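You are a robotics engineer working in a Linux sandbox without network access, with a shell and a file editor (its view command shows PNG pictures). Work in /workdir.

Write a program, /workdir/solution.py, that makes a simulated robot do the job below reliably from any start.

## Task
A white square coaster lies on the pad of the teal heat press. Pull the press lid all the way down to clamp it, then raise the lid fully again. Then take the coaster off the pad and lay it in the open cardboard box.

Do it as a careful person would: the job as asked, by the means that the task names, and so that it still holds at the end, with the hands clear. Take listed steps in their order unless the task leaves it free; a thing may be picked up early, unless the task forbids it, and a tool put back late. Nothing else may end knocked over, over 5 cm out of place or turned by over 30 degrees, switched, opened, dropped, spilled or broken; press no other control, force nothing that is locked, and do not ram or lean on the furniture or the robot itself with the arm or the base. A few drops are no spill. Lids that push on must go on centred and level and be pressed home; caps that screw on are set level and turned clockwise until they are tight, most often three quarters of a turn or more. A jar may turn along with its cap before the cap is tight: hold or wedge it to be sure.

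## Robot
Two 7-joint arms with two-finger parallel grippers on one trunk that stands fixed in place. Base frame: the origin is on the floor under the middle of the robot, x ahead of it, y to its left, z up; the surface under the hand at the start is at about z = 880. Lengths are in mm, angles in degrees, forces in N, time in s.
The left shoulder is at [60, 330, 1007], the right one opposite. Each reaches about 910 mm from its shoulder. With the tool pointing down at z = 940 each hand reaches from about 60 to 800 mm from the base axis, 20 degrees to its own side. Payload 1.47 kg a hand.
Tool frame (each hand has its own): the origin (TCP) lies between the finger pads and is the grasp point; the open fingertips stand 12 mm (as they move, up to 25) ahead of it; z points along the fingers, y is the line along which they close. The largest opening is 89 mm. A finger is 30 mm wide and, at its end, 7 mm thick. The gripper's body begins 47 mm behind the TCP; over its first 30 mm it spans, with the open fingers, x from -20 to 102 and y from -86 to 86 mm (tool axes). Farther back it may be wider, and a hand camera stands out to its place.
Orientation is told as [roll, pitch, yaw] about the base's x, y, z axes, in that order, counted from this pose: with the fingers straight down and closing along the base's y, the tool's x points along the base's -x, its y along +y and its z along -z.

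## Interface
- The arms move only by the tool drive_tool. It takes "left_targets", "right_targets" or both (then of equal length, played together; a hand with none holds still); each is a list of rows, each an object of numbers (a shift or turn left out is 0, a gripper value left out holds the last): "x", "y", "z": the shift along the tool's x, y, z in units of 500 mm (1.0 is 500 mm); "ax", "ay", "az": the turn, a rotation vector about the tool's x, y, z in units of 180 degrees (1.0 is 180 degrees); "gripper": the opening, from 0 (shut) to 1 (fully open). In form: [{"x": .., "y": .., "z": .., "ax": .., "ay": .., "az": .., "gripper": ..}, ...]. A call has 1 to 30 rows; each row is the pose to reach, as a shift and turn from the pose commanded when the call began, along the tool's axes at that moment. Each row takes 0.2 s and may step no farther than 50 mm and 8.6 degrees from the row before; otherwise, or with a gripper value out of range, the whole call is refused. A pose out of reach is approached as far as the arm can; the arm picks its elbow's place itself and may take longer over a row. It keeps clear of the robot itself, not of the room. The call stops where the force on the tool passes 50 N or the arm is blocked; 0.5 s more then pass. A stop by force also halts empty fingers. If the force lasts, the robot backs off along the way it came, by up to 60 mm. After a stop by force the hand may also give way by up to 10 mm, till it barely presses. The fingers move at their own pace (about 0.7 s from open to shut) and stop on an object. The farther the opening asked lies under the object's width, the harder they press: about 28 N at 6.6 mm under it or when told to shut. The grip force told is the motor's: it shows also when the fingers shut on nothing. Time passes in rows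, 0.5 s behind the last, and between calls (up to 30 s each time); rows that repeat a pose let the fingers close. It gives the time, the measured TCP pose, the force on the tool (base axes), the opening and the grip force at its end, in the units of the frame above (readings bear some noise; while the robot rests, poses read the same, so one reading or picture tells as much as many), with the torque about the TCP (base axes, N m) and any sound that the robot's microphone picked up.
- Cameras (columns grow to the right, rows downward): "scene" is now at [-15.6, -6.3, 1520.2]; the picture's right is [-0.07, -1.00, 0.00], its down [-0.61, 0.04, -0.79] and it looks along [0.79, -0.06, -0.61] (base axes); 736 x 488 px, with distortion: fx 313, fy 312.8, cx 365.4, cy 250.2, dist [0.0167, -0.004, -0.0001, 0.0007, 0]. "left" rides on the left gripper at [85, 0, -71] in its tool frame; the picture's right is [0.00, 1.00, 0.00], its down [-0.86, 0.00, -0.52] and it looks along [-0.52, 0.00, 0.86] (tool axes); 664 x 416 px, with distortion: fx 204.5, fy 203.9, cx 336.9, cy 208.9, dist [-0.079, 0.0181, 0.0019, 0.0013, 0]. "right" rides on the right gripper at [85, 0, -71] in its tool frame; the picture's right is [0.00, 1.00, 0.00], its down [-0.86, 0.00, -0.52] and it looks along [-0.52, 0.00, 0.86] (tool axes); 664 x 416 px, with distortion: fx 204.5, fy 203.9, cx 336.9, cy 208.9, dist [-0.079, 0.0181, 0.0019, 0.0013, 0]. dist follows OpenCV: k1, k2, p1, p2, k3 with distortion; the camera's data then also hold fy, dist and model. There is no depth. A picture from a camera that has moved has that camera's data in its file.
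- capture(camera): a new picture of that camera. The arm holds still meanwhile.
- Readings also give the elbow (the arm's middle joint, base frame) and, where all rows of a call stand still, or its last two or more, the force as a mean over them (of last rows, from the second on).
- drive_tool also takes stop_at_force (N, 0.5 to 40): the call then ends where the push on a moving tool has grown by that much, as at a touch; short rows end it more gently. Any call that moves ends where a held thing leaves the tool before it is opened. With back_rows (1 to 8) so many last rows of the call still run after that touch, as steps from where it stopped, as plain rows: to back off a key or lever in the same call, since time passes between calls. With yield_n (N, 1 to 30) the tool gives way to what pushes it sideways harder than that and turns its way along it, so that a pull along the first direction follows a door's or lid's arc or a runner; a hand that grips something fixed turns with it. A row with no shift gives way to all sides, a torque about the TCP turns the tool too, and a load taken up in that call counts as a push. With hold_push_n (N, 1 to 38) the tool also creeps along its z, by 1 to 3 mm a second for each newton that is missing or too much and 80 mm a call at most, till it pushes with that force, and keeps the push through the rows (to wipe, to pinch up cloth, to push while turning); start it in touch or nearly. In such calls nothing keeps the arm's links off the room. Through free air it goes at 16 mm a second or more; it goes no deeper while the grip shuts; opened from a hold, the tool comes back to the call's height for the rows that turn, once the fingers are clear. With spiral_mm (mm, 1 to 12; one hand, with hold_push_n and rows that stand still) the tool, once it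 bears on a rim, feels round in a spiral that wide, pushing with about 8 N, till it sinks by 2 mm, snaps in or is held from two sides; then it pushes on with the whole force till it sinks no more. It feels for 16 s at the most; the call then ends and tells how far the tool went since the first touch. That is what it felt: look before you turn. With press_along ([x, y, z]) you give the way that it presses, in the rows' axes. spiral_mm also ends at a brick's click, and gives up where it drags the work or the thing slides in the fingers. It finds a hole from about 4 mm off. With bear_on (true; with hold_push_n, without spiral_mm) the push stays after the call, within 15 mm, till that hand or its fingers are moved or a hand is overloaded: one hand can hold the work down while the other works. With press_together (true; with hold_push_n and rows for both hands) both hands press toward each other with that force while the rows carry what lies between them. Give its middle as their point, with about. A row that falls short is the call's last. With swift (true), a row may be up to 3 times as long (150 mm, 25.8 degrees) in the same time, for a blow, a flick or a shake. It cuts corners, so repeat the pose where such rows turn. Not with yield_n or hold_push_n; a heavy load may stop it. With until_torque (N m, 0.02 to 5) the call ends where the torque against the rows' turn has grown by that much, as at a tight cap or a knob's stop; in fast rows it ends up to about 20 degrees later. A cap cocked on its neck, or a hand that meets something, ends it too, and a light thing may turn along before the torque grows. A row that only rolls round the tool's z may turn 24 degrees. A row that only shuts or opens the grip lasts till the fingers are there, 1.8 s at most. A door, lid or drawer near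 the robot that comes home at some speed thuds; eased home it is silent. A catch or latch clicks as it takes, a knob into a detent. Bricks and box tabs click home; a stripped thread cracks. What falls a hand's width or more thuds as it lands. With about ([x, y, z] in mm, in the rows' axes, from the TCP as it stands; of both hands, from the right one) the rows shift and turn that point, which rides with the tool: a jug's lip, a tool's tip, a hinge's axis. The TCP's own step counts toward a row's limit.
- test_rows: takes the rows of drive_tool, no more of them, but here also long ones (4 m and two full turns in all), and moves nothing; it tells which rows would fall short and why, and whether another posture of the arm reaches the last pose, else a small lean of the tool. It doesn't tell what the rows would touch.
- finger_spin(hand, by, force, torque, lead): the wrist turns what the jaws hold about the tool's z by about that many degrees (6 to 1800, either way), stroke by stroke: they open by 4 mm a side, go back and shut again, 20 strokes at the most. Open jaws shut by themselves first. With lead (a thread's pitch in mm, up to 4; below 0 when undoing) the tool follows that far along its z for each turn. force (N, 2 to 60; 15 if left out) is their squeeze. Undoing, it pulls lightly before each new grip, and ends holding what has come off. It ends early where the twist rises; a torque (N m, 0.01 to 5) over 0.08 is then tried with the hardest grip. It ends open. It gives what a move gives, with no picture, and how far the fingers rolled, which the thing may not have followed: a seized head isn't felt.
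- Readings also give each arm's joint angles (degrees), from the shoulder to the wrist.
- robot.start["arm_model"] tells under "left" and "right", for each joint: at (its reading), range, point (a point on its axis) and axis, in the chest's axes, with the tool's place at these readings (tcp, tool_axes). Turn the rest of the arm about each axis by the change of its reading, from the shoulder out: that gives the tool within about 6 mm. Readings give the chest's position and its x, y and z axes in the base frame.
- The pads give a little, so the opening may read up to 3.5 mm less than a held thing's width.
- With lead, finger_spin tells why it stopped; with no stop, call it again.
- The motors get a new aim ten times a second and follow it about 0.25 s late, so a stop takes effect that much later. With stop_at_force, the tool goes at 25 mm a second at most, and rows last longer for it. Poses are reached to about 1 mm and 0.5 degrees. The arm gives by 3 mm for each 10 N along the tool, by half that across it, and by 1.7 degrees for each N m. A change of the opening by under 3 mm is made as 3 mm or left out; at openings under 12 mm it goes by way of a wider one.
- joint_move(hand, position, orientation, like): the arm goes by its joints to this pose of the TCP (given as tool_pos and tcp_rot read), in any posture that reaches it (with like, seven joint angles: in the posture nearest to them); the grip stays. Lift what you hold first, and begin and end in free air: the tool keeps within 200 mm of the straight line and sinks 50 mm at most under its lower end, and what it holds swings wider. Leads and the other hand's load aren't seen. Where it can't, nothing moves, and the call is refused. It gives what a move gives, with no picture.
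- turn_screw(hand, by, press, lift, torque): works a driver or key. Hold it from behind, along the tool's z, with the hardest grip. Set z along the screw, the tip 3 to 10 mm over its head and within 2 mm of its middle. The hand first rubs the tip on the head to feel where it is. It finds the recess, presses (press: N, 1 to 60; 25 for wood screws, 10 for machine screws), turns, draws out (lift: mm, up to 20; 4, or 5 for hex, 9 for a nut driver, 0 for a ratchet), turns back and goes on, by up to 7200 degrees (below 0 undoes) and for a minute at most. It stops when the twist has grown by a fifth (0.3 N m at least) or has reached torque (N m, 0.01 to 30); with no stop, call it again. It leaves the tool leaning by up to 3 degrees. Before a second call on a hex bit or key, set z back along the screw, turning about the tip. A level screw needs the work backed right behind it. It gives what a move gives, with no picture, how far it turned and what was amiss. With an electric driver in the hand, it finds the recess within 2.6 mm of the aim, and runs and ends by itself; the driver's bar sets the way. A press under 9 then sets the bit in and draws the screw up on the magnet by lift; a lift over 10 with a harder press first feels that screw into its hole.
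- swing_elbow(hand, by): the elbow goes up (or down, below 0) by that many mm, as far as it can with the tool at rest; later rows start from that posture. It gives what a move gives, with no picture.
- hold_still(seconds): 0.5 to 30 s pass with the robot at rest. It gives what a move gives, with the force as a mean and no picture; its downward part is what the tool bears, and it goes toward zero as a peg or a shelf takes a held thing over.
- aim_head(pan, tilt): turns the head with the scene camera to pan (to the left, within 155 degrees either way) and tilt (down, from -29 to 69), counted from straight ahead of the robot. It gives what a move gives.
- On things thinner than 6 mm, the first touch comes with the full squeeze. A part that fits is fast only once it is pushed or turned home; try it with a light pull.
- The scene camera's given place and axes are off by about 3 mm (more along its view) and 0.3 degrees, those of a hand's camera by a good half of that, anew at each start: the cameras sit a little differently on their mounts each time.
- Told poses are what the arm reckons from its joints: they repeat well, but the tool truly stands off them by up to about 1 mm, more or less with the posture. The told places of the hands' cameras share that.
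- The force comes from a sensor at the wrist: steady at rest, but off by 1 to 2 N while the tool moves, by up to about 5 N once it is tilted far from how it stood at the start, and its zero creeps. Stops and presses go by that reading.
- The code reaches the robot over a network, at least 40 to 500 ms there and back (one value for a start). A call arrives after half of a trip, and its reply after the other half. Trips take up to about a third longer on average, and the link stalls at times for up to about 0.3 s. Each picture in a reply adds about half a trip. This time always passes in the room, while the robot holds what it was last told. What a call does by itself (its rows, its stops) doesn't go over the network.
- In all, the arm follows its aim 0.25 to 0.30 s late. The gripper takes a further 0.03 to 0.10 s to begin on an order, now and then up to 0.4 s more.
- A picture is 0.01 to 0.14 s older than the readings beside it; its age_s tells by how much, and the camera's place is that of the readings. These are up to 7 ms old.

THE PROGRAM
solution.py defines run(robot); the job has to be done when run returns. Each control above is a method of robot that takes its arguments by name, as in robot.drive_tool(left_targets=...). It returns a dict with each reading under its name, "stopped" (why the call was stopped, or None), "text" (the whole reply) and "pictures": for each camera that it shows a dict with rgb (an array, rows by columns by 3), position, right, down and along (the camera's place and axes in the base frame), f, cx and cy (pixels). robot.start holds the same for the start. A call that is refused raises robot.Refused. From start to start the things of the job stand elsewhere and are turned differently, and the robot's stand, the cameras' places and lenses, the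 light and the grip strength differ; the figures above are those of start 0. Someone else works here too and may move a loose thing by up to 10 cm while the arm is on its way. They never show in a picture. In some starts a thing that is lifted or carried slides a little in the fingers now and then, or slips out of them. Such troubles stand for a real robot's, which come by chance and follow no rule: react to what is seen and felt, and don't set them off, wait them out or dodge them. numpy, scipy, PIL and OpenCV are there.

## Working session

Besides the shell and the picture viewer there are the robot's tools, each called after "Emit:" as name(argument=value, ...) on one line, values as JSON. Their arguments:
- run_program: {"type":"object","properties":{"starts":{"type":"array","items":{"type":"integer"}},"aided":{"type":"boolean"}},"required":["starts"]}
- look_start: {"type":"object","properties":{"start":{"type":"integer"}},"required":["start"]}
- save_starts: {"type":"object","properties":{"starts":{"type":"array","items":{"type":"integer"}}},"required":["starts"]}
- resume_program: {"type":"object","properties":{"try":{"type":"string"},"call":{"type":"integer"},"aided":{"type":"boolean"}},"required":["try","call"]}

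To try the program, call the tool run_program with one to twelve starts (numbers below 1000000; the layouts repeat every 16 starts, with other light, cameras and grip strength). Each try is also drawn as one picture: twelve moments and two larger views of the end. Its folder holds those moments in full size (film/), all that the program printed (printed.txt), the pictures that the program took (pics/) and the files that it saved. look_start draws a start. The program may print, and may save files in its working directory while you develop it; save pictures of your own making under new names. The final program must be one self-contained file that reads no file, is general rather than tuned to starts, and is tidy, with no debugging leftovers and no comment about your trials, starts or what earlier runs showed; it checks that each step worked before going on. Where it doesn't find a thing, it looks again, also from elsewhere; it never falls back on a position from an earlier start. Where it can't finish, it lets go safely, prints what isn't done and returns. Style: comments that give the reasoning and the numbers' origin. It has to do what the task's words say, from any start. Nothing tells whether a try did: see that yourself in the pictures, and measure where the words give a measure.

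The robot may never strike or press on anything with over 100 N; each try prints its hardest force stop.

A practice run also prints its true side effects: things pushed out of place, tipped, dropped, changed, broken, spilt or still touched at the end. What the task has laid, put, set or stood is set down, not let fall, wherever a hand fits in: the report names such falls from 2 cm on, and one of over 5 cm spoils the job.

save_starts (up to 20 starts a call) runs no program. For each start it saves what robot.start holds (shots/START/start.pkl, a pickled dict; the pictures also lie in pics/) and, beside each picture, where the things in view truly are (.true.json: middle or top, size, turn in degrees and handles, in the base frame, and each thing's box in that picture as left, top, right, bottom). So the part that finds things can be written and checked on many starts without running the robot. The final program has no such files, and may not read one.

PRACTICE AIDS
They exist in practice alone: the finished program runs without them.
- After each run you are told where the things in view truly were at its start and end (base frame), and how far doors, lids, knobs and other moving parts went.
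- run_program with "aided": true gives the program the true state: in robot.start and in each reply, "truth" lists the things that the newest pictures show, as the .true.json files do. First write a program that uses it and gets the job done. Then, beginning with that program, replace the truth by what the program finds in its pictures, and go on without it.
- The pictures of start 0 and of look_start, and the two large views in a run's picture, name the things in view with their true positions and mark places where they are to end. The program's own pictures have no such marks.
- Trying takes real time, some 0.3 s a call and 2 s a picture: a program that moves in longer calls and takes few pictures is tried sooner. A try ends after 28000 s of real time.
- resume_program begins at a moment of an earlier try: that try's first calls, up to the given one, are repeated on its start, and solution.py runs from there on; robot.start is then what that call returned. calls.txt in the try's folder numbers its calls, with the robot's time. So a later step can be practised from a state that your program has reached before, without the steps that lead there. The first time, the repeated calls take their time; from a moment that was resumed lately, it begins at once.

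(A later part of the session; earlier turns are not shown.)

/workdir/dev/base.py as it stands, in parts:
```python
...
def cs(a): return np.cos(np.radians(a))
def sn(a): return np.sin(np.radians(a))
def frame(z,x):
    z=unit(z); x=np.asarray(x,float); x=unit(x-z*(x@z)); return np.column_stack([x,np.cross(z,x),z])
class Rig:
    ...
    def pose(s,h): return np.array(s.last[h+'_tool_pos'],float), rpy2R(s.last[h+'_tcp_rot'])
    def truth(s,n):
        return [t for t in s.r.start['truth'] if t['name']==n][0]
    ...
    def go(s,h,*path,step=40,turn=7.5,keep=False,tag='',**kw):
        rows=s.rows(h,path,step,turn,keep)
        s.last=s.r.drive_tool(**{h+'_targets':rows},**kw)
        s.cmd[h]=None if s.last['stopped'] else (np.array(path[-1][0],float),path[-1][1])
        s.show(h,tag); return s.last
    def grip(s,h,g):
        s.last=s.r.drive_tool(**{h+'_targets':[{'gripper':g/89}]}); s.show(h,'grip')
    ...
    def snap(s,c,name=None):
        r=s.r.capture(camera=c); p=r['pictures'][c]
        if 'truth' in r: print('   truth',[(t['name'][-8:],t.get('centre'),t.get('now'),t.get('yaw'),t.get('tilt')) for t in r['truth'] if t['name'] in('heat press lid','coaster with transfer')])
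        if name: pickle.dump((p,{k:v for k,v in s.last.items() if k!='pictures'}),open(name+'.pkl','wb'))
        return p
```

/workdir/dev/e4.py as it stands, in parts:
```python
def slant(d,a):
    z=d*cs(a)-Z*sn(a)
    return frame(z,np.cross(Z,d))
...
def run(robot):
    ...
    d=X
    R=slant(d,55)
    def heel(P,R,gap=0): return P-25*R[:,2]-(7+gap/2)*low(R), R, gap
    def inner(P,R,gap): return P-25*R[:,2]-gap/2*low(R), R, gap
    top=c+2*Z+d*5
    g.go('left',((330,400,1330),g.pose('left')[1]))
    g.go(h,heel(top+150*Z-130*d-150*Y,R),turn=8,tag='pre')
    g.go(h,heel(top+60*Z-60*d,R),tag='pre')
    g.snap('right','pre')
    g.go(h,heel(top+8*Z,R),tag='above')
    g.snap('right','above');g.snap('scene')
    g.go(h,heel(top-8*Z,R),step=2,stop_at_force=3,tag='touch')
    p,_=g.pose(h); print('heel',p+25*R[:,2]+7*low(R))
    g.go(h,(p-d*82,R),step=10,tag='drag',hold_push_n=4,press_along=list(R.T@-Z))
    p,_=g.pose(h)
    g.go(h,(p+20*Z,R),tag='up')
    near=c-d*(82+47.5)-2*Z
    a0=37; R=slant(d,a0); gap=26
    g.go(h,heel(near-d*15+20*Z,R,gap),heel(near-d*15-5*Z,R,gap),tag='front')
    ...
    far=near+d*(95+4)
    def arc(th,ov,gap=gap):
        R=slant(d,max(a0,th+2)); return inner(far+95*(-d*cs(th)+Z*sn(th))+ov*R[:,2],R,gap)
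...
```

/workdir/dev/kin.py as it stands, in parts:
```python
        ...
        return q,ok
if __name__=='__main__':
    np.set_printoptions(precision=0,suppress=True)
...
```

Emit:
run_program(starts=[0], aided=true)

```text
start 0: the program ran to its end; ended at 35 s after 29 calls; force stops 0; side effects: none; picture: runs/005_start0/film.png
truly, at the start (base frame, mm): heat press lid middle [615.0, 170.0, 1148.0], turned to 65.0 degrees (shut 0.0, open 65.0); coaster with transfer middle [540.0, 170.0, 957.0], turned 0.0 degrees; mailer top [415.0, -128.0, 884.0], turned -149.0 degrees; badge press lever middle [424.0, 555.0, 1183.0], turned to -0.0 degrees (shut 0.0, open 70.0); heat press  switch middle [338.0, 280.0, 913.0], turned to -0.0 degrees (shut 0.0, open 38.0); sticker pouch middle [300.0, -370.0, 882.0], turned -91.0 degrees; badge press upper die middle [430.0, 600.0, 1008.0], slid to -0.0 (shut 0.0, open 46.0); impulse sealer bar middle [608.0, -440.0, 997.0], turned to -0.0 degrees (shut 0.0, open 18.0); sticker pouch middle [300.0, -500.0, 882.0], turned -86.0 degrees; open mailer box middle [415.0, -128.0, 905.0], turned -149.0 degrees; impulse sealer timer knob middle [461.0, -550.0, 909.0], turned to 0.0 degrees (shut 0.0, open 270.0); heat press middle [550.0, 170.0, 945.0], turned -90.0 degrees; impulse sealer middle [570.0, -450.0, 922.0], turned -90.0 degrees
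truly, at the end (base frame, mm): heat press lid middle [615.0, 170.0, 1148.0], turned to 64.9 degrees (shut 0.0, open 65.0); coaster with transfer middle [495.0, 171.0, 957.0], turned -3.0 degrees; mailer top [415.0, -128.0, 884.0], turned -149.0 degrees; heat press middle [550.0, 170.0, 945.0], turned -90.0 degrees; heat press  switch middle [338.0, 280.0, 913.0], turned to -0.0 degrees (shut 0.0, open 38.0); badge press lever middle [424.0, 555.0, 1183.0], turned to -0.0 degrees (shut 0.0, open 70.0); open mailer box middle [415.0, -128.0, 905.0], turned -149.0 degrees; heat press plug middle [821.0, 170.0, 1150.0], turned -90.0 degrees; badge press upper die middle [430.0, 600.0, 1008.0], slid to -0.0 (shut 0.0, open 46.0)
truly, parts that move: heat press lid turns from 0 (shut) to 65 (open) degrees: 65 at the start, 64.9 to 65 on the way, 64.9 at the end; badge press lever turns from 0 (shut) to 70 (open) degrees: -0 at the start, -0 to -0 on the way, -0 at the end; heat press  switch turns from 0 (shut) to 38 (open) degrees: -0 at the start, -0 to -0 on the way, -0 at the end; badge press upper die slides from 0 (shut) to 46 (open) mm: -0 at the start, -0 to -0 on the way, -0 at the end; impulse sealer bar turns from 0 (shut) to 18 (open) degrees: -0 at the start, -0 to -0 on the way, -0 at the end; impulse sealer timer knob turns from 0 (shut) to 270 (open) degrees: 0 at the start, 0 to 0 on the way, 0 at the end
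ch as was asked; the commanded pose now lies on the row's line, as far along as the tool got 
heel [395.57539049 170.02749041 940.66812173]
ov 12.032650268313365
raise t=21.0 r p=[387.6, 170.2, 972.5] r=[52.9, 0.0, -90.3] F=[-0.1, 1.6, -0.3] T=[-0.14, -0.04, -0.19] gap=26.0 gf=0.1 q=[53, 17, 21, 109, -70, 61, 23] el=[124, -215, 1274]  
under t=22.7 r p=[412.0, 170.4, 973.2] r=[52.9, -0.1, -89.9] F=[-0.2, 1.7, -0.4] T=[-0.15, -0.03, -0.2] gap=26.0 gf=0.1 q=[51, 18, 20, 107, -71, 59, 21] el=[132, -213, 1271]  
   truth [('ress lid', [615.0, 170.0, 1148.0], 64.9, None, None), ('transfer', [461.0, 171.0, 957.0], None, 0.0, 0)]
lift t=25.5 r p=[431.5, 169.2, 1028.3] r=[52.2, 0.0, -89.8] F=[-0.1, 1.7, -0.5] T=[-0.16, -0.06, -0.2] gap=26.0 gf=0.8 q=[49, 15, 20, 103, -66, 59, 12] el=[127, -225, 1277]  
   truth [('ress lid', [615.0, 170.0, 1148.0], 64.9, None, None), ('transfer', [478.0, 170.0, 983.0], None, 0.0, 34)]
lift t=28.2 r p=[483.5, 169.9, 1056.1] r=[19.8, 0.1, -90.3] F=[0.1, 0.5, -0.1] T=[-0.07, 0.0, -0.02] gap=26.0 gf=0.1 q=[39, 29, 24, 70, -29, 75, -25] el=[190, -198, 1240]  
   truth [('ress lid', [615.0, 170.0, 1148.0], 64.9, None, None), ('transfer', [495.0, 171.0, 957.0], None, -3.0, 0)]
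deep t=29.8 r p=[487.4, 170.0, 1043.3] r=[19.9, 0.1, -89.7] F=[0.1, 0.6, 0.3] T=[-0.09, 0.04, -0.03] gap=26.0 gf=0.1 q=[38, 29, 24, 72, -30, 72, -25] el=[192, -199, 1240]  
   truth [('ress lid', [615.0, 170.0, 1148.0], 64.9, None, None), ('transfer', [495.0, 171.0, 957.0], None, -3.0, 0)]
shut t=31.9 r p=[475.5, 170.0, 1038.7] r=[20.3, 0.1, -90.0] F=[0.6, 0.7, 0.0] T=[-0.1, 0.07, -0.04] gap=0.0 gf=22.9 q=[38, 27, 24, 75, -30, 71, -23] el=[185, -203, 1246]  
grip t=32.8 r p=[475.6, 170.0, 1038.7] r=[20.3, 0.1, -90.0] F=[0.4, 0.6, -0.1] T=[-0.09, 0.05, -0.04] gap=0.0 gf=22.7 q=[38, 27, 24, 75, -30, 71, -23] el=[185, -203, 1246]  
   truth [('ress lid', [615.0, 170.0, 1148.0], 64.9, None, None), ('transfer', [495.0, 171.0, 957.0], None, -3.0, 0)]
lifted t=34.4 r p=[455.3, 170.5, 1078.0] r=[20.2, 0.0, -90.0] F=[0.4, 0.9, -0.3] T=[-0.11, 0.04, -0.06] gap=0.0 gf=22.4 q=[40, 25, 25, 71, -29, 77, -23] el=[175, -204, 1251]  
   truth [('ress lid', [615.0, 170.0, 1148.0], 64.9, None, None), ('transfer', [495.0, 171.0, 957.0], None, -3.0, 0)]
   truth [('ress lid', [615.0, 170.0, 1148.0], 64.9, None, None), ('transfer', [495.0, 171.0, 957.0], None, -3.0, 0)]
   truth [('ress lid', [615.0, 170.0, 1148.0], 64.9, None, None), ('transfer', [495.0, 171.0, 957.0], None, -3.0, 0)]
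```

```bash
cd /workdir; head -16 runs/005_start0/printed.txt | cut -c1-230; cat runs/005_start0/calls.txt | tr '\n' ';'; cat > dev/mont.py <<'EOF'
import sys,cv2,numpy as np,glob
def mont(files,out='/workdir/view/a.png',cols=2,crop=None,s=1):
    ims=[]
    for f in files:
        im=cv2.imread(f)
        if crop: im=im[crop[1]:crop[3],crop[0]:crop[2]]
        if s!=1: im=cv2.resize(im,None,fx=s,fy=s,interpolation=cv2.INTER_CUBIC if s>1 else cv2.INTER_AREA)
        im=im.copy(); cv2.putText(im,'/'.join(f.split('/')[-3::2]),(5,15),0,.5,(0,255,255),1); ims.append(im)
    H=max(i.shape[0] for i in ims);W=max(i.shape[1] for i in ims)
    o=np.zeros((H*((len(ims)+cols-1)//cols),W*cols,3),np.uint8)
    for k,i in enumerate(ims): o[k//cols*H:k//cols*H+i.shape[0],k%cols*W:k%cols*W+i.shape[1]]=i
    cv2.imwrite(out,o)
if __name__=='__main__':
    mont(sys.argv[3:],cols=int(sys.argv[1]),s=float(sys.argv[2]))
EOF
python3 dev/mont.py 2 1 $(ls runs/005_start0/pics/*right.png | sed -n 2,7p)
```

```text
 t=1.5 l p=[330.1, 400.2, 1329.7] r=[-0.3, 0.0, 0.0] F=[0.3, -0.2, 0.1] T=[0.04, 0.03, -0.01] gap=88.7 gf=0.1 q=[92, -36, -39, 61, -37, 142, -153] el=[97, 468, 1268]  
pre t=4.8 r p=[406.6, 20.2, 1133.6] r=[34.9, 0.2, -89.9] F=[0.1, 1.1, -0.2] T=[-0.15, 0.0, -0.1] gap=0.0 gf=23.3 q=[36, -14, 18, 114, -27, 60, -26] el=[30, -332, 1303]  
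pre t=7.2 r p=[477.3, 168.5, 1044.2] r=[35.1, -0.1, -90.0] F=[0.2, 1.2, -0.2] T=[-0.15, 0.0, -0.11] gap=0.0 gf=22.5 q=[41, 21, 22, 87, -44, 62, -11] el=[161, -216, 1263]  
   truth [('ress lid', [615.0, 170.0, 1148.0], 65.0, None, None), ('transfer', [540.0, 170.0, 957.0], None, 0.0, 0)]
above t=9.4 r p=[536.1, 169.8, 991.6] r=[35.1, 0.0, -90.0] F=[0.2, 1.1, 0.0] T=[-0.14, 0.02, -0.1] gap=0.0 gf=22.9 q=[39, 30, 20, 83, -47, 56, -12] el=[195, -198, 1237]  
   truth [('ress lid', [615.0, 170.0, 1148.0], 65.0, None, None), ('transfer', [540.0, 170.0, 957.0], None, 0.0, 0)]
   truth [('ress lid', [615.0, 170.0, 1148.0], 65.0, None, None), ('transfer', [540.0, 170.0, 957.0], None, 0.0, 0)]
touch t=12.2 r p=[535.8, 170.2, 981.3] r=[35.1, -0.1, -90.0] F=[-0.2, 0.9, 0.7] T=[-0.15, -0.02, -0.11] gap=0.0 gf=22.8 q=[39, 30, 19, 84, -48, 55, -11] el=[197, -196, 1235] stopped in row 8 (right hand): the force on the tool cha
heel [544.4053466  170.2        956.80616384]
drag t=14.9 r p=[454.0, 171.1, 981.1] r=[35.3, 0.2, -89.9] F=[1.2, 2.0, 3.7] T=[-0.17, -0.03, -0.08] gap=0.0 gf=22.8 q=[42, 21, 21, 96, -48, 55, -3] el=[160, -213, 1262]  
up t=16.0 r p=[453.4, 170.6, 997.6] r=[34.7, -0.2, -90.4] F=[0.2, 1.0, -0.2] T=[-0.12, 0.0, -0.09] gap=0.0 gf=22.8 q=[42, 21, 22, 94, -46, 58, -5] el=[158, -214, 1263]  
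front t=17.6 r p=[388.0, 170.3, 981.5] r=[53.0, 0.0, -89.8] F=[0.3, 1.1, -0.3] T=[-0.1, -0.02, -0.14] gap=26.0 gf=0.0 q=[53, 16, 21, 109, -69, 61, 21] el=[122, -218, 1276]  
   truth [('ress lid', [615.0, 170.0, 1148.0], 64.9, None, None), ('transfer', [458.0, 170.0, 957.0], None, 0.0, 0)]
touch t=20.1 r p=[387.7, 170.0, 971.7] r=[52.9, 0.0, -89.8] F=[0.1, 1.3, 0.8] T=[-0.14, 0.01, -0.17] gap=25.6 gf=0.1 q=[53, 16, 21, 109, -70, 60, 23] el=[124, -215, 1274] stopped in row 8 (right hand): the force on the tool change
heel [395.57539049 170.02749041 940.66812173]
ov 12.032650268313365
1 1.5 s drive_tool;2 4.8 s drive_tool;3 7.2 s drive_tool;4 7.4 s capture;5 9.4 s drive_tool;6 9.5 s capture;7 9.8 s capture;8 12.2 s drive_tool;9 14.9 s drive_tool;10 16.0 s drive_tool;11 17.6 s drive_tool;12 17.8 s capture;13 20.1 s drive_tool;14 21.0 s drive_tool;15 22.7 s drive_tool;16 22.9 s capture;17 25.5 s drive_tool;18 25.7 s capture;19 28.2 s drive_tool;20 28.4 s capture;21 29.8 s drive_tool;22 29.9 s capture;23 31.9 s drive_tool;24 32.8 s drive_tool;25 33.0 s capture;26 34.4 s drive_tool;27 34.6 s capture;28 34.9 s capture;29 35.1 s capture;
```

View /workdir/view/a.png

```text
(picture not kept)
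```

```bash
cd /workdir; python3 - <<'EOF'
s=open('dev/e4.py').read()
i=s.index("    def arc(th,ov,gap=gap):")
s=s[:i].replace("a0=37","a0=35").replace("g.snap('right','pre')","pass").replace("g.snap('right','above');g.snap('scene')","pass")+'''    def arc(th,al,ov,gap=gap):
        R=slant(d,al); return inner(far+95*(-d*cs(th)+Z*sn(th))+ov*R[:,2],R,gap)
    g.go(h,arc(0,a0,ov),step=5,tag='under')
    g.snap('right','under')
    g.go(h,*[arc(t,max(25,a0-t*.8),ov,max(10,26-t)) for t in np.arange(3,25,3)],tag='lift')
    g.snap('right','l24')
    g.go(h,*[arc(25,25,ov,4)[:2]+(0,)]*3,tag='pinch')
    g.snap('right','pinch')
    far=far+3*Z
    far0=far.copy()
    path=[]
    for k in np.linspace(0,1,12)[1:]:
        far=far0-d*30*k; t=25+55*k; path.append(arc(t,t,ov,4)[:2])
    g.go(h,*path,tag='rear')
    g.snap('right','rear')
    p,R=g.pose(h)
    g.go(h,(p-20*Z,R),step=2,stop_at_force=2,tag='touch')
    g.snap('right')
    g.grip(h,12)
    g.snap('right')
    p,R=g.pose(h)
    g.go(h,(p+R[:,2]*20,R),step=5,tag='deep')
    g.snap('right','deep')
    g.grip(h,0)
    g.snap('right','shut')
    p,R=g.pose(h)
    g.go(h,(p+40*Z-20*d,R),step=15,tag='lifted')
    g.snap('right','lifted');g.snap('scene','lifteds');g.snap('left')
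'''
open('dev/e5.py','w').write(s)
EOF
sed -i "s/{L\['stopped'\] or ''}\"/{(L['stopped'] or '')[:75]}\"/" dev/base.py; cat dev/base.py dev/e5.py > solution.py
```

```text
(no output)
```

Emit:
run_program(starts=[0], aided=true)

```text
start 0: the program ran to its end; ended at 38 s after 31 calls; force stops 0; side effects: coaster is still touched; picture: runs/006_start0/film.png
truly, at the start (base frame, mm): heat press lid middle [615.0, 170.0, 1148.0], turned to 65.0 degrees (shut 0.0, open 65.0); coaster with transfer middle [540.0, 170.0, 957.0], turned 0.0 degrees; mailer top [415.0, -128.0, 884.0], turned -149.0 degrees; badge press lever middle [424.0, 555.0, 1183.0], turned to -0.0 degrees (shut 0.0, open 70.0); heat press  switch middle [338.0, 280.0, 913.0], turned to -0.0 degrees (shut 0.0, open 38.0); sticker pouch middle [300.0, -370.0, 882.0], turned -91.0 degrees; badge press upper die middle [430.0, 600.0, 1008.0], slid to -0.0 (shut 0.0, open 46.0); impulse sealer bar middle [608.0, -440.0, 997.0], turned to -0.0 degrees (shut 0.0, open 18.0); sticker pouch middle [300.0, -500.0, 882.0], turned -86.0 degrees; open mailer box middle [415.0, -128.0, 905.0], turned -149.0 degrees; impulse sealer timer knob middle [461.0, -550.0, 909.0], turned to 0.0 degrees (shut 0.0, open 270.0); heat press middle [550.0, 170.0, 945.0], turned -90.0 degrees; impulse sealer middle [570.0, -450.0, 922.0], turned -90.0 degrees
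truly, at the end (base frame, mm): heat press lid middle [615.0, 170.0, 1147.0], turned to 64.8 degrees (shut 0.0, open 65.0); coaster with transfer middle [454.0, 168.0, 1041.0], turned 0.0 degrees; mailer top [415.0, -128.0, 884.0], turned -149.0 degrees; heat press middle [550.0, 170.0, 945.0], turned -90.0 degrees; heat press  switch middle [338.0, 280.0, 913.0], turned to -0.0 degrees (shut 0.0, open 38.0); badge press lever middle [424.0, 555.0, 1183.0], turned to -0.0 degrees (shut 0.0, open 70.0); open mailer box middle [415.0, -128.0, 905.0], turned -149.0 degrees; heat press plug middle [821.0, 170.0, 1150.0], turned -90.0 degrees; badge press upper die middle [430.0, 600.0, 1008.0], slid to -0.0 (shut 0.0, open 46.0)
truly, parts that move: heat press lid turns from 0 (shut) to 65 (open) degrees: 65 at the start, 64.8 to 65 on the way, 64.8 at the end; badge press lever turns from 0 (shut) to 70 (open) degrees: -0 at the start, -0 to -0 on the way, -0 at the end; heat press  switch turns from 0 (shut) to 38 (open) degrees: -0 at the start, -0 to -0 on the way, -0 at the end; badge press upper die slides from 0 (shut) to 46 (open) mm: -0 at the start, -0 to -0 on the way, -0 at the end; impulse sealer bar turns from 0 (shut) to 18 (open) degrees: -0 at the start, -0 to -0 on the way, -0 at the end; impulse sealer timer knob turns from 0 (shut) to 270 (open) degrees: 0 at the start, 0 to 0 on the way, 0 at the end
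 -211, 1273]  
   truth [('ress lid', [615.0, 170.0, 1148.0], 64.9, None, None), ('transfer', [475.0, 169.0, 975.0], None, 0.0, 22)]
pinch t=25.9 r p=[411.5, 170.2, 1002.2] r=[65.3, 0.0, -90.0] F=[-0.2, 2.2, -0.4] T=[-0.14, -0.07, -0.29] gap=4.0 gf=25.5 q=[56, 17, 18, 109, -82, 66, 29] el=[122, -211, 1273]  
   truth [('ress lid', [615.0, 170.0, 1148.0], 64.9, None, None), ('transfer', [475.0, 169.0, 975.0], None, 0.0, 23)]
rear t=29.1 r p=[462.4, 169.4, 1067.1] r=[10.0, 0.1, -89.9] F=[-1.0, -0.4, 3.3] T=[-0.14, -0.06, -0.04] gap=4.0 gf=25.7 q=[40, 33, 25, 60, -22, 85, -29] el=[200, -187, 1227]  
   truth [('ress lid', [615.0, 170.0, 1148.0], 64.9, None, None), ('transfer', [480.0, 168.0, 1001.0], None, 0.0, 73)]
touch t=30.6 r p=[462.2, 169.6, 1067.1] r=[9.9, 0.1, -89.9] F=[-0.3, 0.3, 0.8] T=[-0.08, -0.03, -0.02] gap=4.0 gf=25.4 q=[40, 33, 25, 60, -22, 85, -29] el=[200, -187, 1227] stopped in row 3 (right hand): the force on the tool changed by as much as  
   truth [('ress lid', [615.0, 170.0, 1148.0], 64.8, None, None), ('transfer', [480.0, 168.0, 1001.0], None, 0.0, 73)]
grip t=31.9 r p=[462.2, 169.6, 1067.0] r=[9.9, 0.1, -89.9] F=[0.1, 0.5, 0.1] T=[-0.08, 0.02, -0.02] gap=12.0 gf=0.0 q=[40, 33, 25, 60, -22, 85, -29] el=[199, -187, 1228]  
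   truth [('ress lid', [615.0, 170.0, 1147.0], 64.8, None, None), ('transfer', [478.0, 168.0, 1000.0], None, 0.0, 71)]
deep t=33.7 r p=[466.0, 169.7, 1046.6] r=[9.9, 0.1, -90.0] F=[0.2, 0.3, -0.1] T=[-0.04, 0.03, -0.01] gap=12.0 gf=0.0 q=[38, 32, 24, 64, -22, 82, -29] el=[201, -190, 1229]  
   truth [('ress lid', [615.0, 170.0, 1147.0], 64.8, None, None), ('transfer', [478.0, 168.0, 1000.0], None, 0.0, 71)]
grip t=35.1 r p=[465.7, 169.7, 1048.5] r=[10.1, 0.2, -90.0] F=[0.1, 0.4, 2.7] T=[-0.18, -0.04, -0.05] gap=4.0 gf=25.6 q=[38, 32, 24, 63, -22, 82, -29] el=[201, -190, 1229]  
   truth [('ress lid', [615.0, 170.0, 1147.0], 64.8, None, None), ('transfer', [474.0, 168.0, 1002.0], None, 0.0, 80)]
lifted t=36.6 r p=[445.8, 169.4, 1085.9] r=[9.9, 0.0, -89.9] F=[0.2, 0.7, -0.7] T=[-0.09, 0.02, -0.02] gap=4.0 gf=26.0 q=[40, 31, 25, 59, -21, 88, -28] el=[192, -188, 1233]  
   truth [('ress lid', [615.0, 170.0, 1147.0], 64.8, None, None), ('transfer', [454.0, 168.0, 1041.0], None, 0.0, 80)]
   truth [('ress lid', [615.0, 170.0, 1147.0], 64.8, None, None), ('transfer', [454.0, 168.0, 1041.0], None, 0.0, 80)]
   truth [('ress lid', [615.0, 170.0, 1147.0], 64.8, None, None), ('transfer', [454.0, 168.0, 1041.0], None, 0.0, 80)]
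```

```bash
cd /workdir; sed -n 8,18p runs/006_start0/printed.txt | cut -c1-200; cat runs/006_start0/calls.txt | tr '\n' ';'; python3 dev/mont.py 3 0.8 $(ls runs/006_start0/pics/*right.png | sed -n '4,6p;9,11p') $(ls runs/006_start0/pics/*scene.png | tail -1) $(ls runs/006_start0/pics/*left.png | tail -1)
```

```text
up t=15.1 r p=[453.6, 170.0, 997.6] r=[34.7, 0.1, -90.0] F=[0.2, 1.0, 0.0] T=[-0.13, 0.02, -0.09] gap=0.0 gf=23.1 q=[42, 21, 22, 95, -46, 57, -5] el=[157, -216, 1264]  
front t=16.8 r p=[387.2, 169.7, 981.0] r=[55.0, 0.0, -89.7] F=[-0.1, 1.8, -0.5] T=[-0.17, -0.07, -0.23] gap=26.0 gf=0.0 q=[54, 16, 20, 110, -72, 62, 24] el=[121, -217, 1276]  
   truth [('ress lid', [615.0, 170.0, 1148.0], 64.9, None, None), ('transfer', [458.0, 170.0, 957.0], None, 0.0, 0)]
touch t=19.2 r p=[386.1, 170.3, 971.8] r=[54.9, 0.0, -89.7] F=[-0.2, 1.8, 0.5] T=[-0.17, -0.05, -0.22] gap=25.6 gf=0.0 q=[54, 16, 20, 110, -72, 61, 25] el=[123, -214, 1274] stopped in row 8 (right han
heel [395.05351516 170.34688092 941.06187435]
ov 11.68817426010235
raise t=20.1 r p=[387.2, 169.1, 972.5] r=[54.9, -0.1, -90.2] F=[0.3, 1.6, -0.4] T=[-0.15, -0.03, -0.21] gap=26.0 gf=0.0 q=[54, 17, 20, 110, -72, 62, 25] el=[123, -214, 1274]  
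under t=21.8 r p=[411.1, 170.3, 973.8] r=[54.9, -0.1, -90.2] F=[-0.1, 1.6, -0.4] T=[-0.14, -0.04, -0.2] gap=26.0 gf=0.0 q=[52, 18, 19, 108, -73, 60, 23] el=[131, -210, 1270]  
   truth [('ress lid', [615.0, 170.0, 1148.0], 64.9, None, None), ('transfer', [463.0, 169.0, 957.0], None, 0.0, 0)]
lift t=24.4 r p=[413.3, 170.1, 1004.1] r=[65.0, 0.0, -90.0] F=[-0.1, 1.9, -0.3] T=[-0.13, -0.03, -0.26] gap=10.8 gf=0.4 q=[55, 17, 18, 109, -82, 66, 29] el=[122, -211, 1273]  
   truth [('ress lid', [615.0, 170.0, 1148.0], 64.9, None, None), ('transfer', [475.0, 169.0, 975.0], None, 0.0, 22)]
1 1.5 s drive_tool;2 4.8 s drive_tool;3 7.2 s drive_tool;4 9.3 s drive_tool;5 11.6 s drive_tool;6 14.1 s drive_tool;7 15.1 s drive_tool;8 16.8 s drive_tool;9 16.9 s capture;10 19.2 s drive_tool;11 20.1 s drive_tool;12 21.8 s drive_tool;13 22.0 s capture;14 24.4 s drive_tool;15 24.6 s capture;16 25.9 s drive_tool;17 26.1 s capture;18 29.1 s drive_tool;19 29.3 s capture;20 30.6 s drive_tool;21 30.8 s capture;22 31.9 s drive_tool;23 32.1 s capture;24 33.7 s drive_tool;25 33.9 s capture;26 35.1 s drive_tool;27 35.3 s capture;28 36.6 s drive_tool;29 36.8 s capture;30 37.1 s capture;31 37.4 s capture;
```

View /workdir/view/a.png

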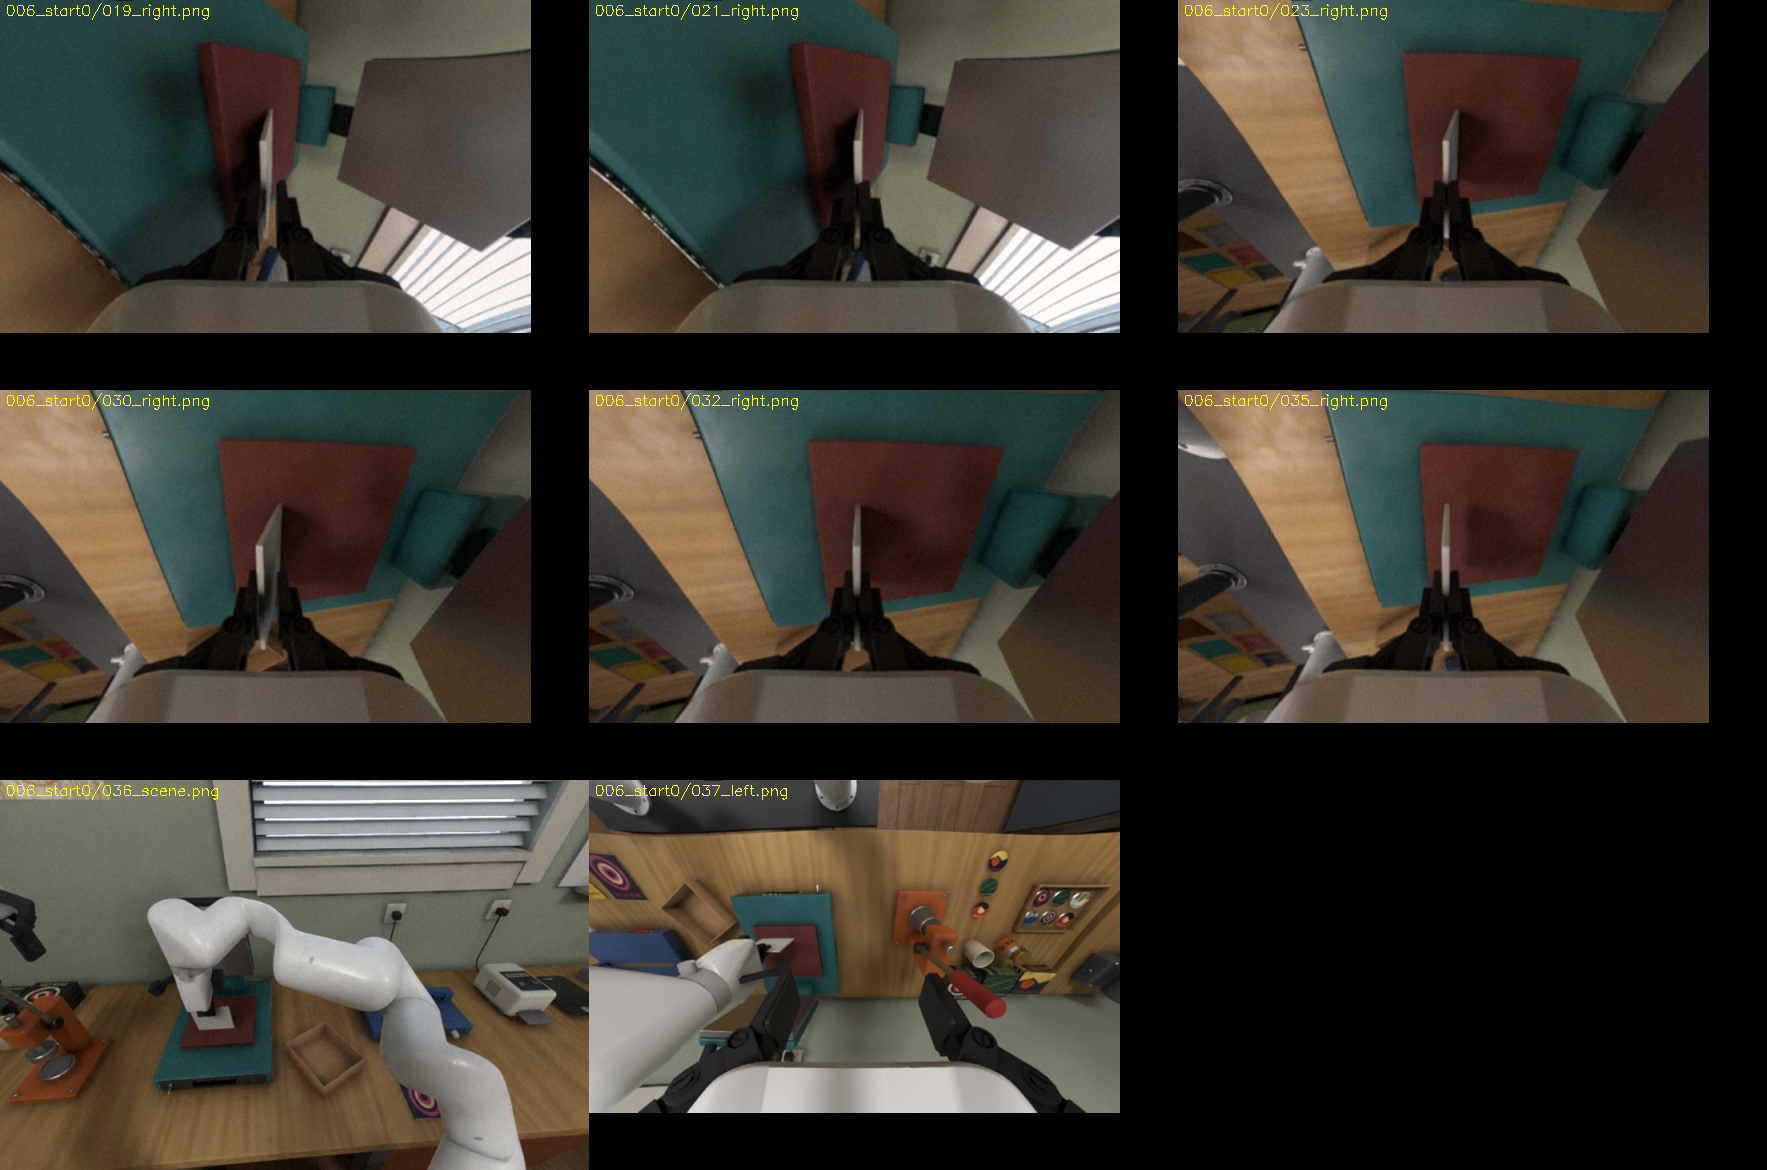

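```bash
cd /workdir; cat > dev/e6.py <<'EOF'
def slant(d,a):
    z=d*cs(a)-Z*sn(a)
    return frame(z,np.cross(Z,d))
def low(R):
    return -R[:,1]
def heel(P,R,gap=0): return P-25*R[:,2]-(7+gap/2)*low(R), R, gap
def inner(P,R,gap): return P-25*R[:,2]-gap/2*low(R), R, gap
def rel(g,h):
    r=g.r.capture(camera=h)
    t=[t for t in r['truth'] if t['name']=='coaster with transfer']
    if not t: print('   not seen'); return
    t=t[0]; p,R=g.pose(h); v=R.T@(np.array(t['centre'])-p)
    print('   coaster',t['centre'],t['yaw'],t['tilt'],'in tool',v.round(1),'overlap',round(25-(v[2]-47.5),1))
def run(robot):
    g=Rig(robot); h='right'
    c=np.array(g.truth('coaster with transfer')['centre'])
    box=g.truth('mailer')
    d=X
    R=slant(d,55); print('low',low(R))
    top=c+2*Z+d*5
    g.go('left',((330,400,1330),g.pose('left')[1]))
    g.go(h,heel(top+150*Z-130*d-150*Y,R),turn=8,tag='pre')
    g.go(h,heel(top+60*Z-60*d,R),tag='pre')
    g.go(h,heel(top+8*Z,R),tag='above')
    g.go(h,heel(top-8*Z,R),step=2,stop_at_force=3,tag='touch')
    p,_=g.pose(h)
    g.go(h,(p-d*82,R),step=10,tag='drag',hold_push_n=4,press_along=list(R.T@-Z))
    p,_=g.pose(h)
    g.go(h,(p+20*Z,R),tag='up')
    near=c-d*(82+47.5)-2*Z
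    a0=35; R=slant(d,a0); gap=20
    g.go(h,heel(near-d*15+20*Z,R,gap),heel(near-d*15-5*Z,R,gap),tag='front')
    g.go(h,heel(near-d*15-22*Z,R,gap),step=2,stop_at_force=3,tag='touch')
    p,Rm=g.pose(h); hb=p+25*Rm[:,2]+(7+gap/2)*low(Rm); print('heel',hb)
    hb[:2]=near[:2]; hb[2]+=1.0
    tipz=hb[2]+7*cs(a0); ov=(near[2]-tipz)/sn(a0); print('ov',ov)
    far=near+d*(95+4)
    def arc(th,al,ov,gap=gap):
        R=slant(d,al); return inner(far+95*(-d*cs(th)+Z*sn(th))+ov*R[:,2],R,gap)
    g.go(h,heel(hb-d*15,R,gap),arc(0,a0,ov),step=5,tag='under')
    rel(g,h)
    g.grip(h,0)
    rel(g,h)
    gp=g.last[h+'_finger_gap']
    far=far+2*d
    g.go(h,*[arc(t,a0,ov,4+(gp-4)*(1-t/35))[:2] for t in (6,12,18)],tag='lift')
    rel(g,h)
    g.go(h,*[arc(t,a0,ov,4+(gp-4)*(1-t/35))[:2] for t in (24,30,35,38)],tag='lift')
    rel(g,h)
    far0=far+5*Z
    path=[]
    for k in np.linspace(0,1,8)[1:]:
        far=far0-d*30*k; t=35+45*k; path.append(arc(t,t,ov,4)[:2])
    g.go(h,*path,tag='rear')
    rel(g,h)
    p,R=g.pose(h)
    g.go(h,(p-20*Z,R),step=2,stop_at_force=2,tag='touch')
    g.grip(h,12)
    p,R=g.pose(h)
    g.go(h,(p+R[:,2]*22,R),step=5,tag='deep')
    g.grip(h,0)
    p,R=g.pose(h)
    g.go(h,(p+30*Z-20*d,R),step=15,tag='lifted')
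    rel(g,h)
    # box
    b=np.array(box['top']); yaw=(box['yaw']+45)%90-45
    W=162 if abs((box['yaw']-yaw+90)%180-90)<1 else 142
    d=np.array([cs(yaw),sn(yaw),0]); be=75; R=slant(d,be); D=32
    F=b+d*(W/2-12)
    def at(th,ov,gap,dz=0): return inner(F+Z*dz+95*(-d*cs(th)+Z*sn(th))+ov*R[:,2],R,gap)
    p,_=g.pose(h)
    q=at(be,D,4,100)[0]
    g.go(h,(np.array([p[0]-20,p[1]-150,p[2]]),slant(X,80)),(q,R),step=30,tag='over')
    rel(g,h); g.snap('scene','overs'); g.snap('right','over')
    g.go(h,at(be,D,4,12)[:2],step=20,tag='down')
    g.go(h,at(be,D,4,-25)[:2],step=3,stop_at_force=2,tag='touch')
    rel(g,h)
    p,_=g.pose(h); D=95-(p[2]-25*sn(be)-2*cs(be)-884)/sn(be); print('D',D)
    g.go(h,at(be,D,4)[:2]+(16,),tag='open')
    rel(g,h)
    for th,ov,gp in [(60,D-3,24),(45,D-10,36),(30,16,48),(20,12,50),(12,9,50)]:
        g.go(h,at(th,ov,gp),step=7,tag=f'th{th}'); rel(g,h)
    p,_=g.pose(h)
    g.go(h,(p-d*8,R),step=2,tag='back'); rel(g,h)
    g.go(h,(p-d*8+Z*120,R),step=25,tag='up'); rel(g,h)
EOF
cat dev/base.py dev/e6.py > solution.py; python3 -c "
import sys; sys.path.insert(0,'dev')
from base import *
d=X;z=d*cs(55)-Z*sn(55);print(frame(z,np.cross(Z,d)))"
```

```text
[[ 0.          0.81915204  0.57357644]
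 [ 1.         -0.          0.        ]
 [ 0.          0.57357644 -0.81915204]]
```

Emit:
run_program(starts=[0], aided=true)

```text
start 0: the program ran to its end; ended at 55 s after 48 calls; force stops 0; side effects: none; picture: runs/007_start0/film.png
truly, at the start (base frame, mm): heat press lid middle [615.0, 170.0, 1148.0], turned to 65.0 degrees (shut 0.0, open 65.0); coaster with transfer middle [540.0, 170.0, 957.0], turned 0.0 degrees; mailer top [415.0, -128.0, 884.0], turned -149.0 degrees; badge press lever middle [424.0, 555.0, 1183.0], turned to -0.0 degrees (shut 0.0, open 70.0); heat press  switch middle [338.0, 280.0, 913.0], turned to -0.0 degrees (shut 0.0, open 38.0); sticker pouch middle [300.0, -370.0, 882.0], turned -91.0 degrees; badge press upper die middle [430.0, 600.0, 1008.0], slid to -0.0 (shut 0.0, open 46.0); impulse sealer bar middle [608.0, -440.0, 997.0], turned to -0.0 degrees (shut 0.0, open 18.0); sticker pouch middle [300.0, -500.0, 882.0], turned -86.0 degrees; open mailer box middle [415.0, -128.0, 905.0], turned -149.0 degrees; impulse sealer timer knob middle [461.0, -550.0, 909.0], turned to 0.0 degrees (shut 0.0, open 270.0); heat press middle [550.0, 170.0, 945.0], turned -90.0 degrees; impulse sealer middle [570.0, -450.0, 922.0], turned -90.0 degrees
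truly, at the end (base frame, mm): heat press lid middle [615.0, 170.0, 1147.0], turned to 64.8 degrees (shut 0.0, open 65.0); coaster with transfer middle [443.0, -111.0, 886.0], turned 31.0 degrees; mailer top [415.0, -128.0, 884.0], turned -149.0 degrees; open mailer box middle [415.0, -128.0, 905.0], turned -149.0 degrees; badge press lever middle [424.0, 555.0, 1183.0], turned to -0.0 degrees (shut 0.0, open 70.0); sticker pouch middle [300.0, -370.0, 882.0], turned -91.0 degrees; heat press middle [550.0, 170.0, 945.0], turned -90.0 degrees; impulse sealer bar middle [608.0, -440.0, 997.0], turned to -0.0 degrees (shut 0.0, open 18.0); impulse sealer middle [570.0, -450.0, 922.0], turned -90.0 degrees; badge press upper die middle [430.0, 600.0, 1008.0], slid to -0.0 (shut 0.0, open 46.0); sticker pouch middle [300.0, -500.0, 882.0], turned -86.0 degrees; heat press  switch middle [338.0, 280.0, 913.0], turned to -0.0 degrees (shut 0.0, open 38.0); impulse sealer timer knob middle [461.0, -550.0, 909.0], turned to 0.0 degrees (shut 0.0, open 270.0)
truly, parts that move: heat press lid turns from 0 (shut) to 65 (open) degrees: 65 at the start, 64.8 to 65 on the way, 64.8 at the end; badge press lever turns from 0 (shut) to 70 (open) degrees: -0 at the start, -0 to -0 on the way, -0 at the end; heat press  switch turns from 0 (shut) to 38 (open) degrees: -0 at the start, -0 to -0 on the way, -0 at the end; badge press upper die slides from 0 (shut) to 46 (open) mm: -0 at the start, -0 to -0 on the way, -0 at the end; impulse sealer bar turns from 0 (shut) to 18 (open) degrees: -0 at the start, -0 to -0 on the way, -0 at the end; impulse sealer timer knob turns from 0 (shut) to 270 (open) degrees: 0 at the start, 0 to 0 on the way, 0 at the end
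-102.9, 981.7] r=[14.9, 0.0, -59.2] F=[0.1, 0.5, -0.2] T=[-0.08, 0.01, -0.01] gap=4.0 gf=25.7 q=[20, -13, 10, 133, 4, 45, -94] el=[41, -328, 1304]  
touch t=42.0 r p=[456.8, -102.9, 972.0] r=[15.0, 0.0, -59.3] F=[0.2, 0.7, 0.2] T=[-0.04, -0.01, -0.03] gap=4.0 gf=25.5 q=[20, -13, 10, 134, 4, 43, -94] el=[44, -326, 1304] stopped in row 6 (right hand): the force on the tool changed by as much as  
   coaster [466.0, -97.0, 930.0] 30.0 75 in tool [ 0.4 -0.3 43.4] overlap 29.1
D 29.43159450877495
open t=43.2 r p=[455.7, -103.8, 971.7] r=[14.9, 0.0, -58.7] F=[0.0, 0.6, 0.0] T=[-0.1, 0.01, -0.02] gap=16.0 gf=0.0 q=[20, -13, 9, 134, 4, 44, -94] el=[43, -327, 1304]  
   coaster [463.0, -99.0, 929.0] 31.0 70 in tool [ 0.3 -2.5 43.5] overlap 29.0
th60 t=44.9 r p=[443.7, -110.1, 968.5] r=[15.0, 0.0, -58.7] F=[0.0, 0.6, 0.0] T=[-0.08, 0.01, -0.02] gap=23.9 gf=0.2 q=[20, -15, 9, 137, 4, 43, -95] el=[31, -332, 1303]  
   coaster [456.0, -103.0, 926.0] 31.0 59 in tool [-0.3  2.7 44.7] overlap 27.8
th45 t=46.5 r p=[430.0, -119.5, 960.5] r=[15.3, -0.3, -59.2] F=[-0.1, 0.4, 0.1] T=[-0.07, 0.03, -0.01] gap=35.9 gf=0.2 q=[20, -18, 9, 141, 4, 42, -95] el=[17, -337, 1301]  
   coaster [451.0, -106.0, 915.0] 31.0 38 in tool [ 1.1 12.1 50.5] overlap 22.0
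th30 t=48.0 r p=[421.2, -124.2, 946.8] r=[14.9, 0.0, -59.3] F=[0.0, 0.5, 0.1] T=[-0.07, 0.0, -0.01] gap=48.1 gf=0.1 q=[20, -19, 9, 144, 5, 40, -95] el=[13, -339, 1301]  
   coaster [443.0, -111.0, 886.0] 31.0 0 in tool [ 0.2  9.  65.3] overlap 7.2
th20 t=49.5 r p=[415.7, -127.0, 935.0] r=[15.1, 0.2, -58.7] F=[0.3, 0.7, 0.0] T=[-0.1, 0.05, -0.02] gap=51.1 gf=0.0 q=[21, -19, 8, 147, 6, 38, -96] el=[12, -340, 1301]  
   coaster [443.0, -111.0, 886.0] 31.0 0 in tool [-0.7 17.8 55.5] overlap 17.0
th12 t=50.9 r p=[411.2, -130.3, 925.7] r=[15.0, 0.2, -59.2] F=[0.1, 0.5, 0.1] T=[-0.07, 0.0, -0.02] gap=51.1 gf=0.0 q=[21, -20, 8, 148, 6, 36, -96] el=[11, -340, 1300]  
   coaster [443.0, -111.0, 886.0] 31.0 0 in tool [ 0.2 25.7 48. ] overlap 24.5
back t=52.7 r p=[404.8, -133.7, 926.0] r=[14.8, -0.2, -58.7] F=[0.3, 0.6, 0.1] T=[-0.08, 0.03, -0.01] gap=51.1 gf=0.1 q=[21, -21, 8, 150, 6, 37, -96] el=[4, -343, 1299]  
   coaster [443.0, -111.0, 886.0] 31.0 0 in tool [-0.3 32.7 50. ] overlap 22.5
up t=54.6 r p=[404.1, -135.6, 1045.6] r=[15.3, 0.2, -59.2] F=[0.1, 0.6, 0.2] T=[-0.09, 0.01, -0.02] gap=51.1 gf=0.1 q=[21, -29, 7, 135, 5, 58, -95] el=[-30, -359, 1289]  
   coaster [443.0, -111.0, 886.0] 31.0 0 in tool [  0.7   2.3 166.1] overlap -93.6
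```

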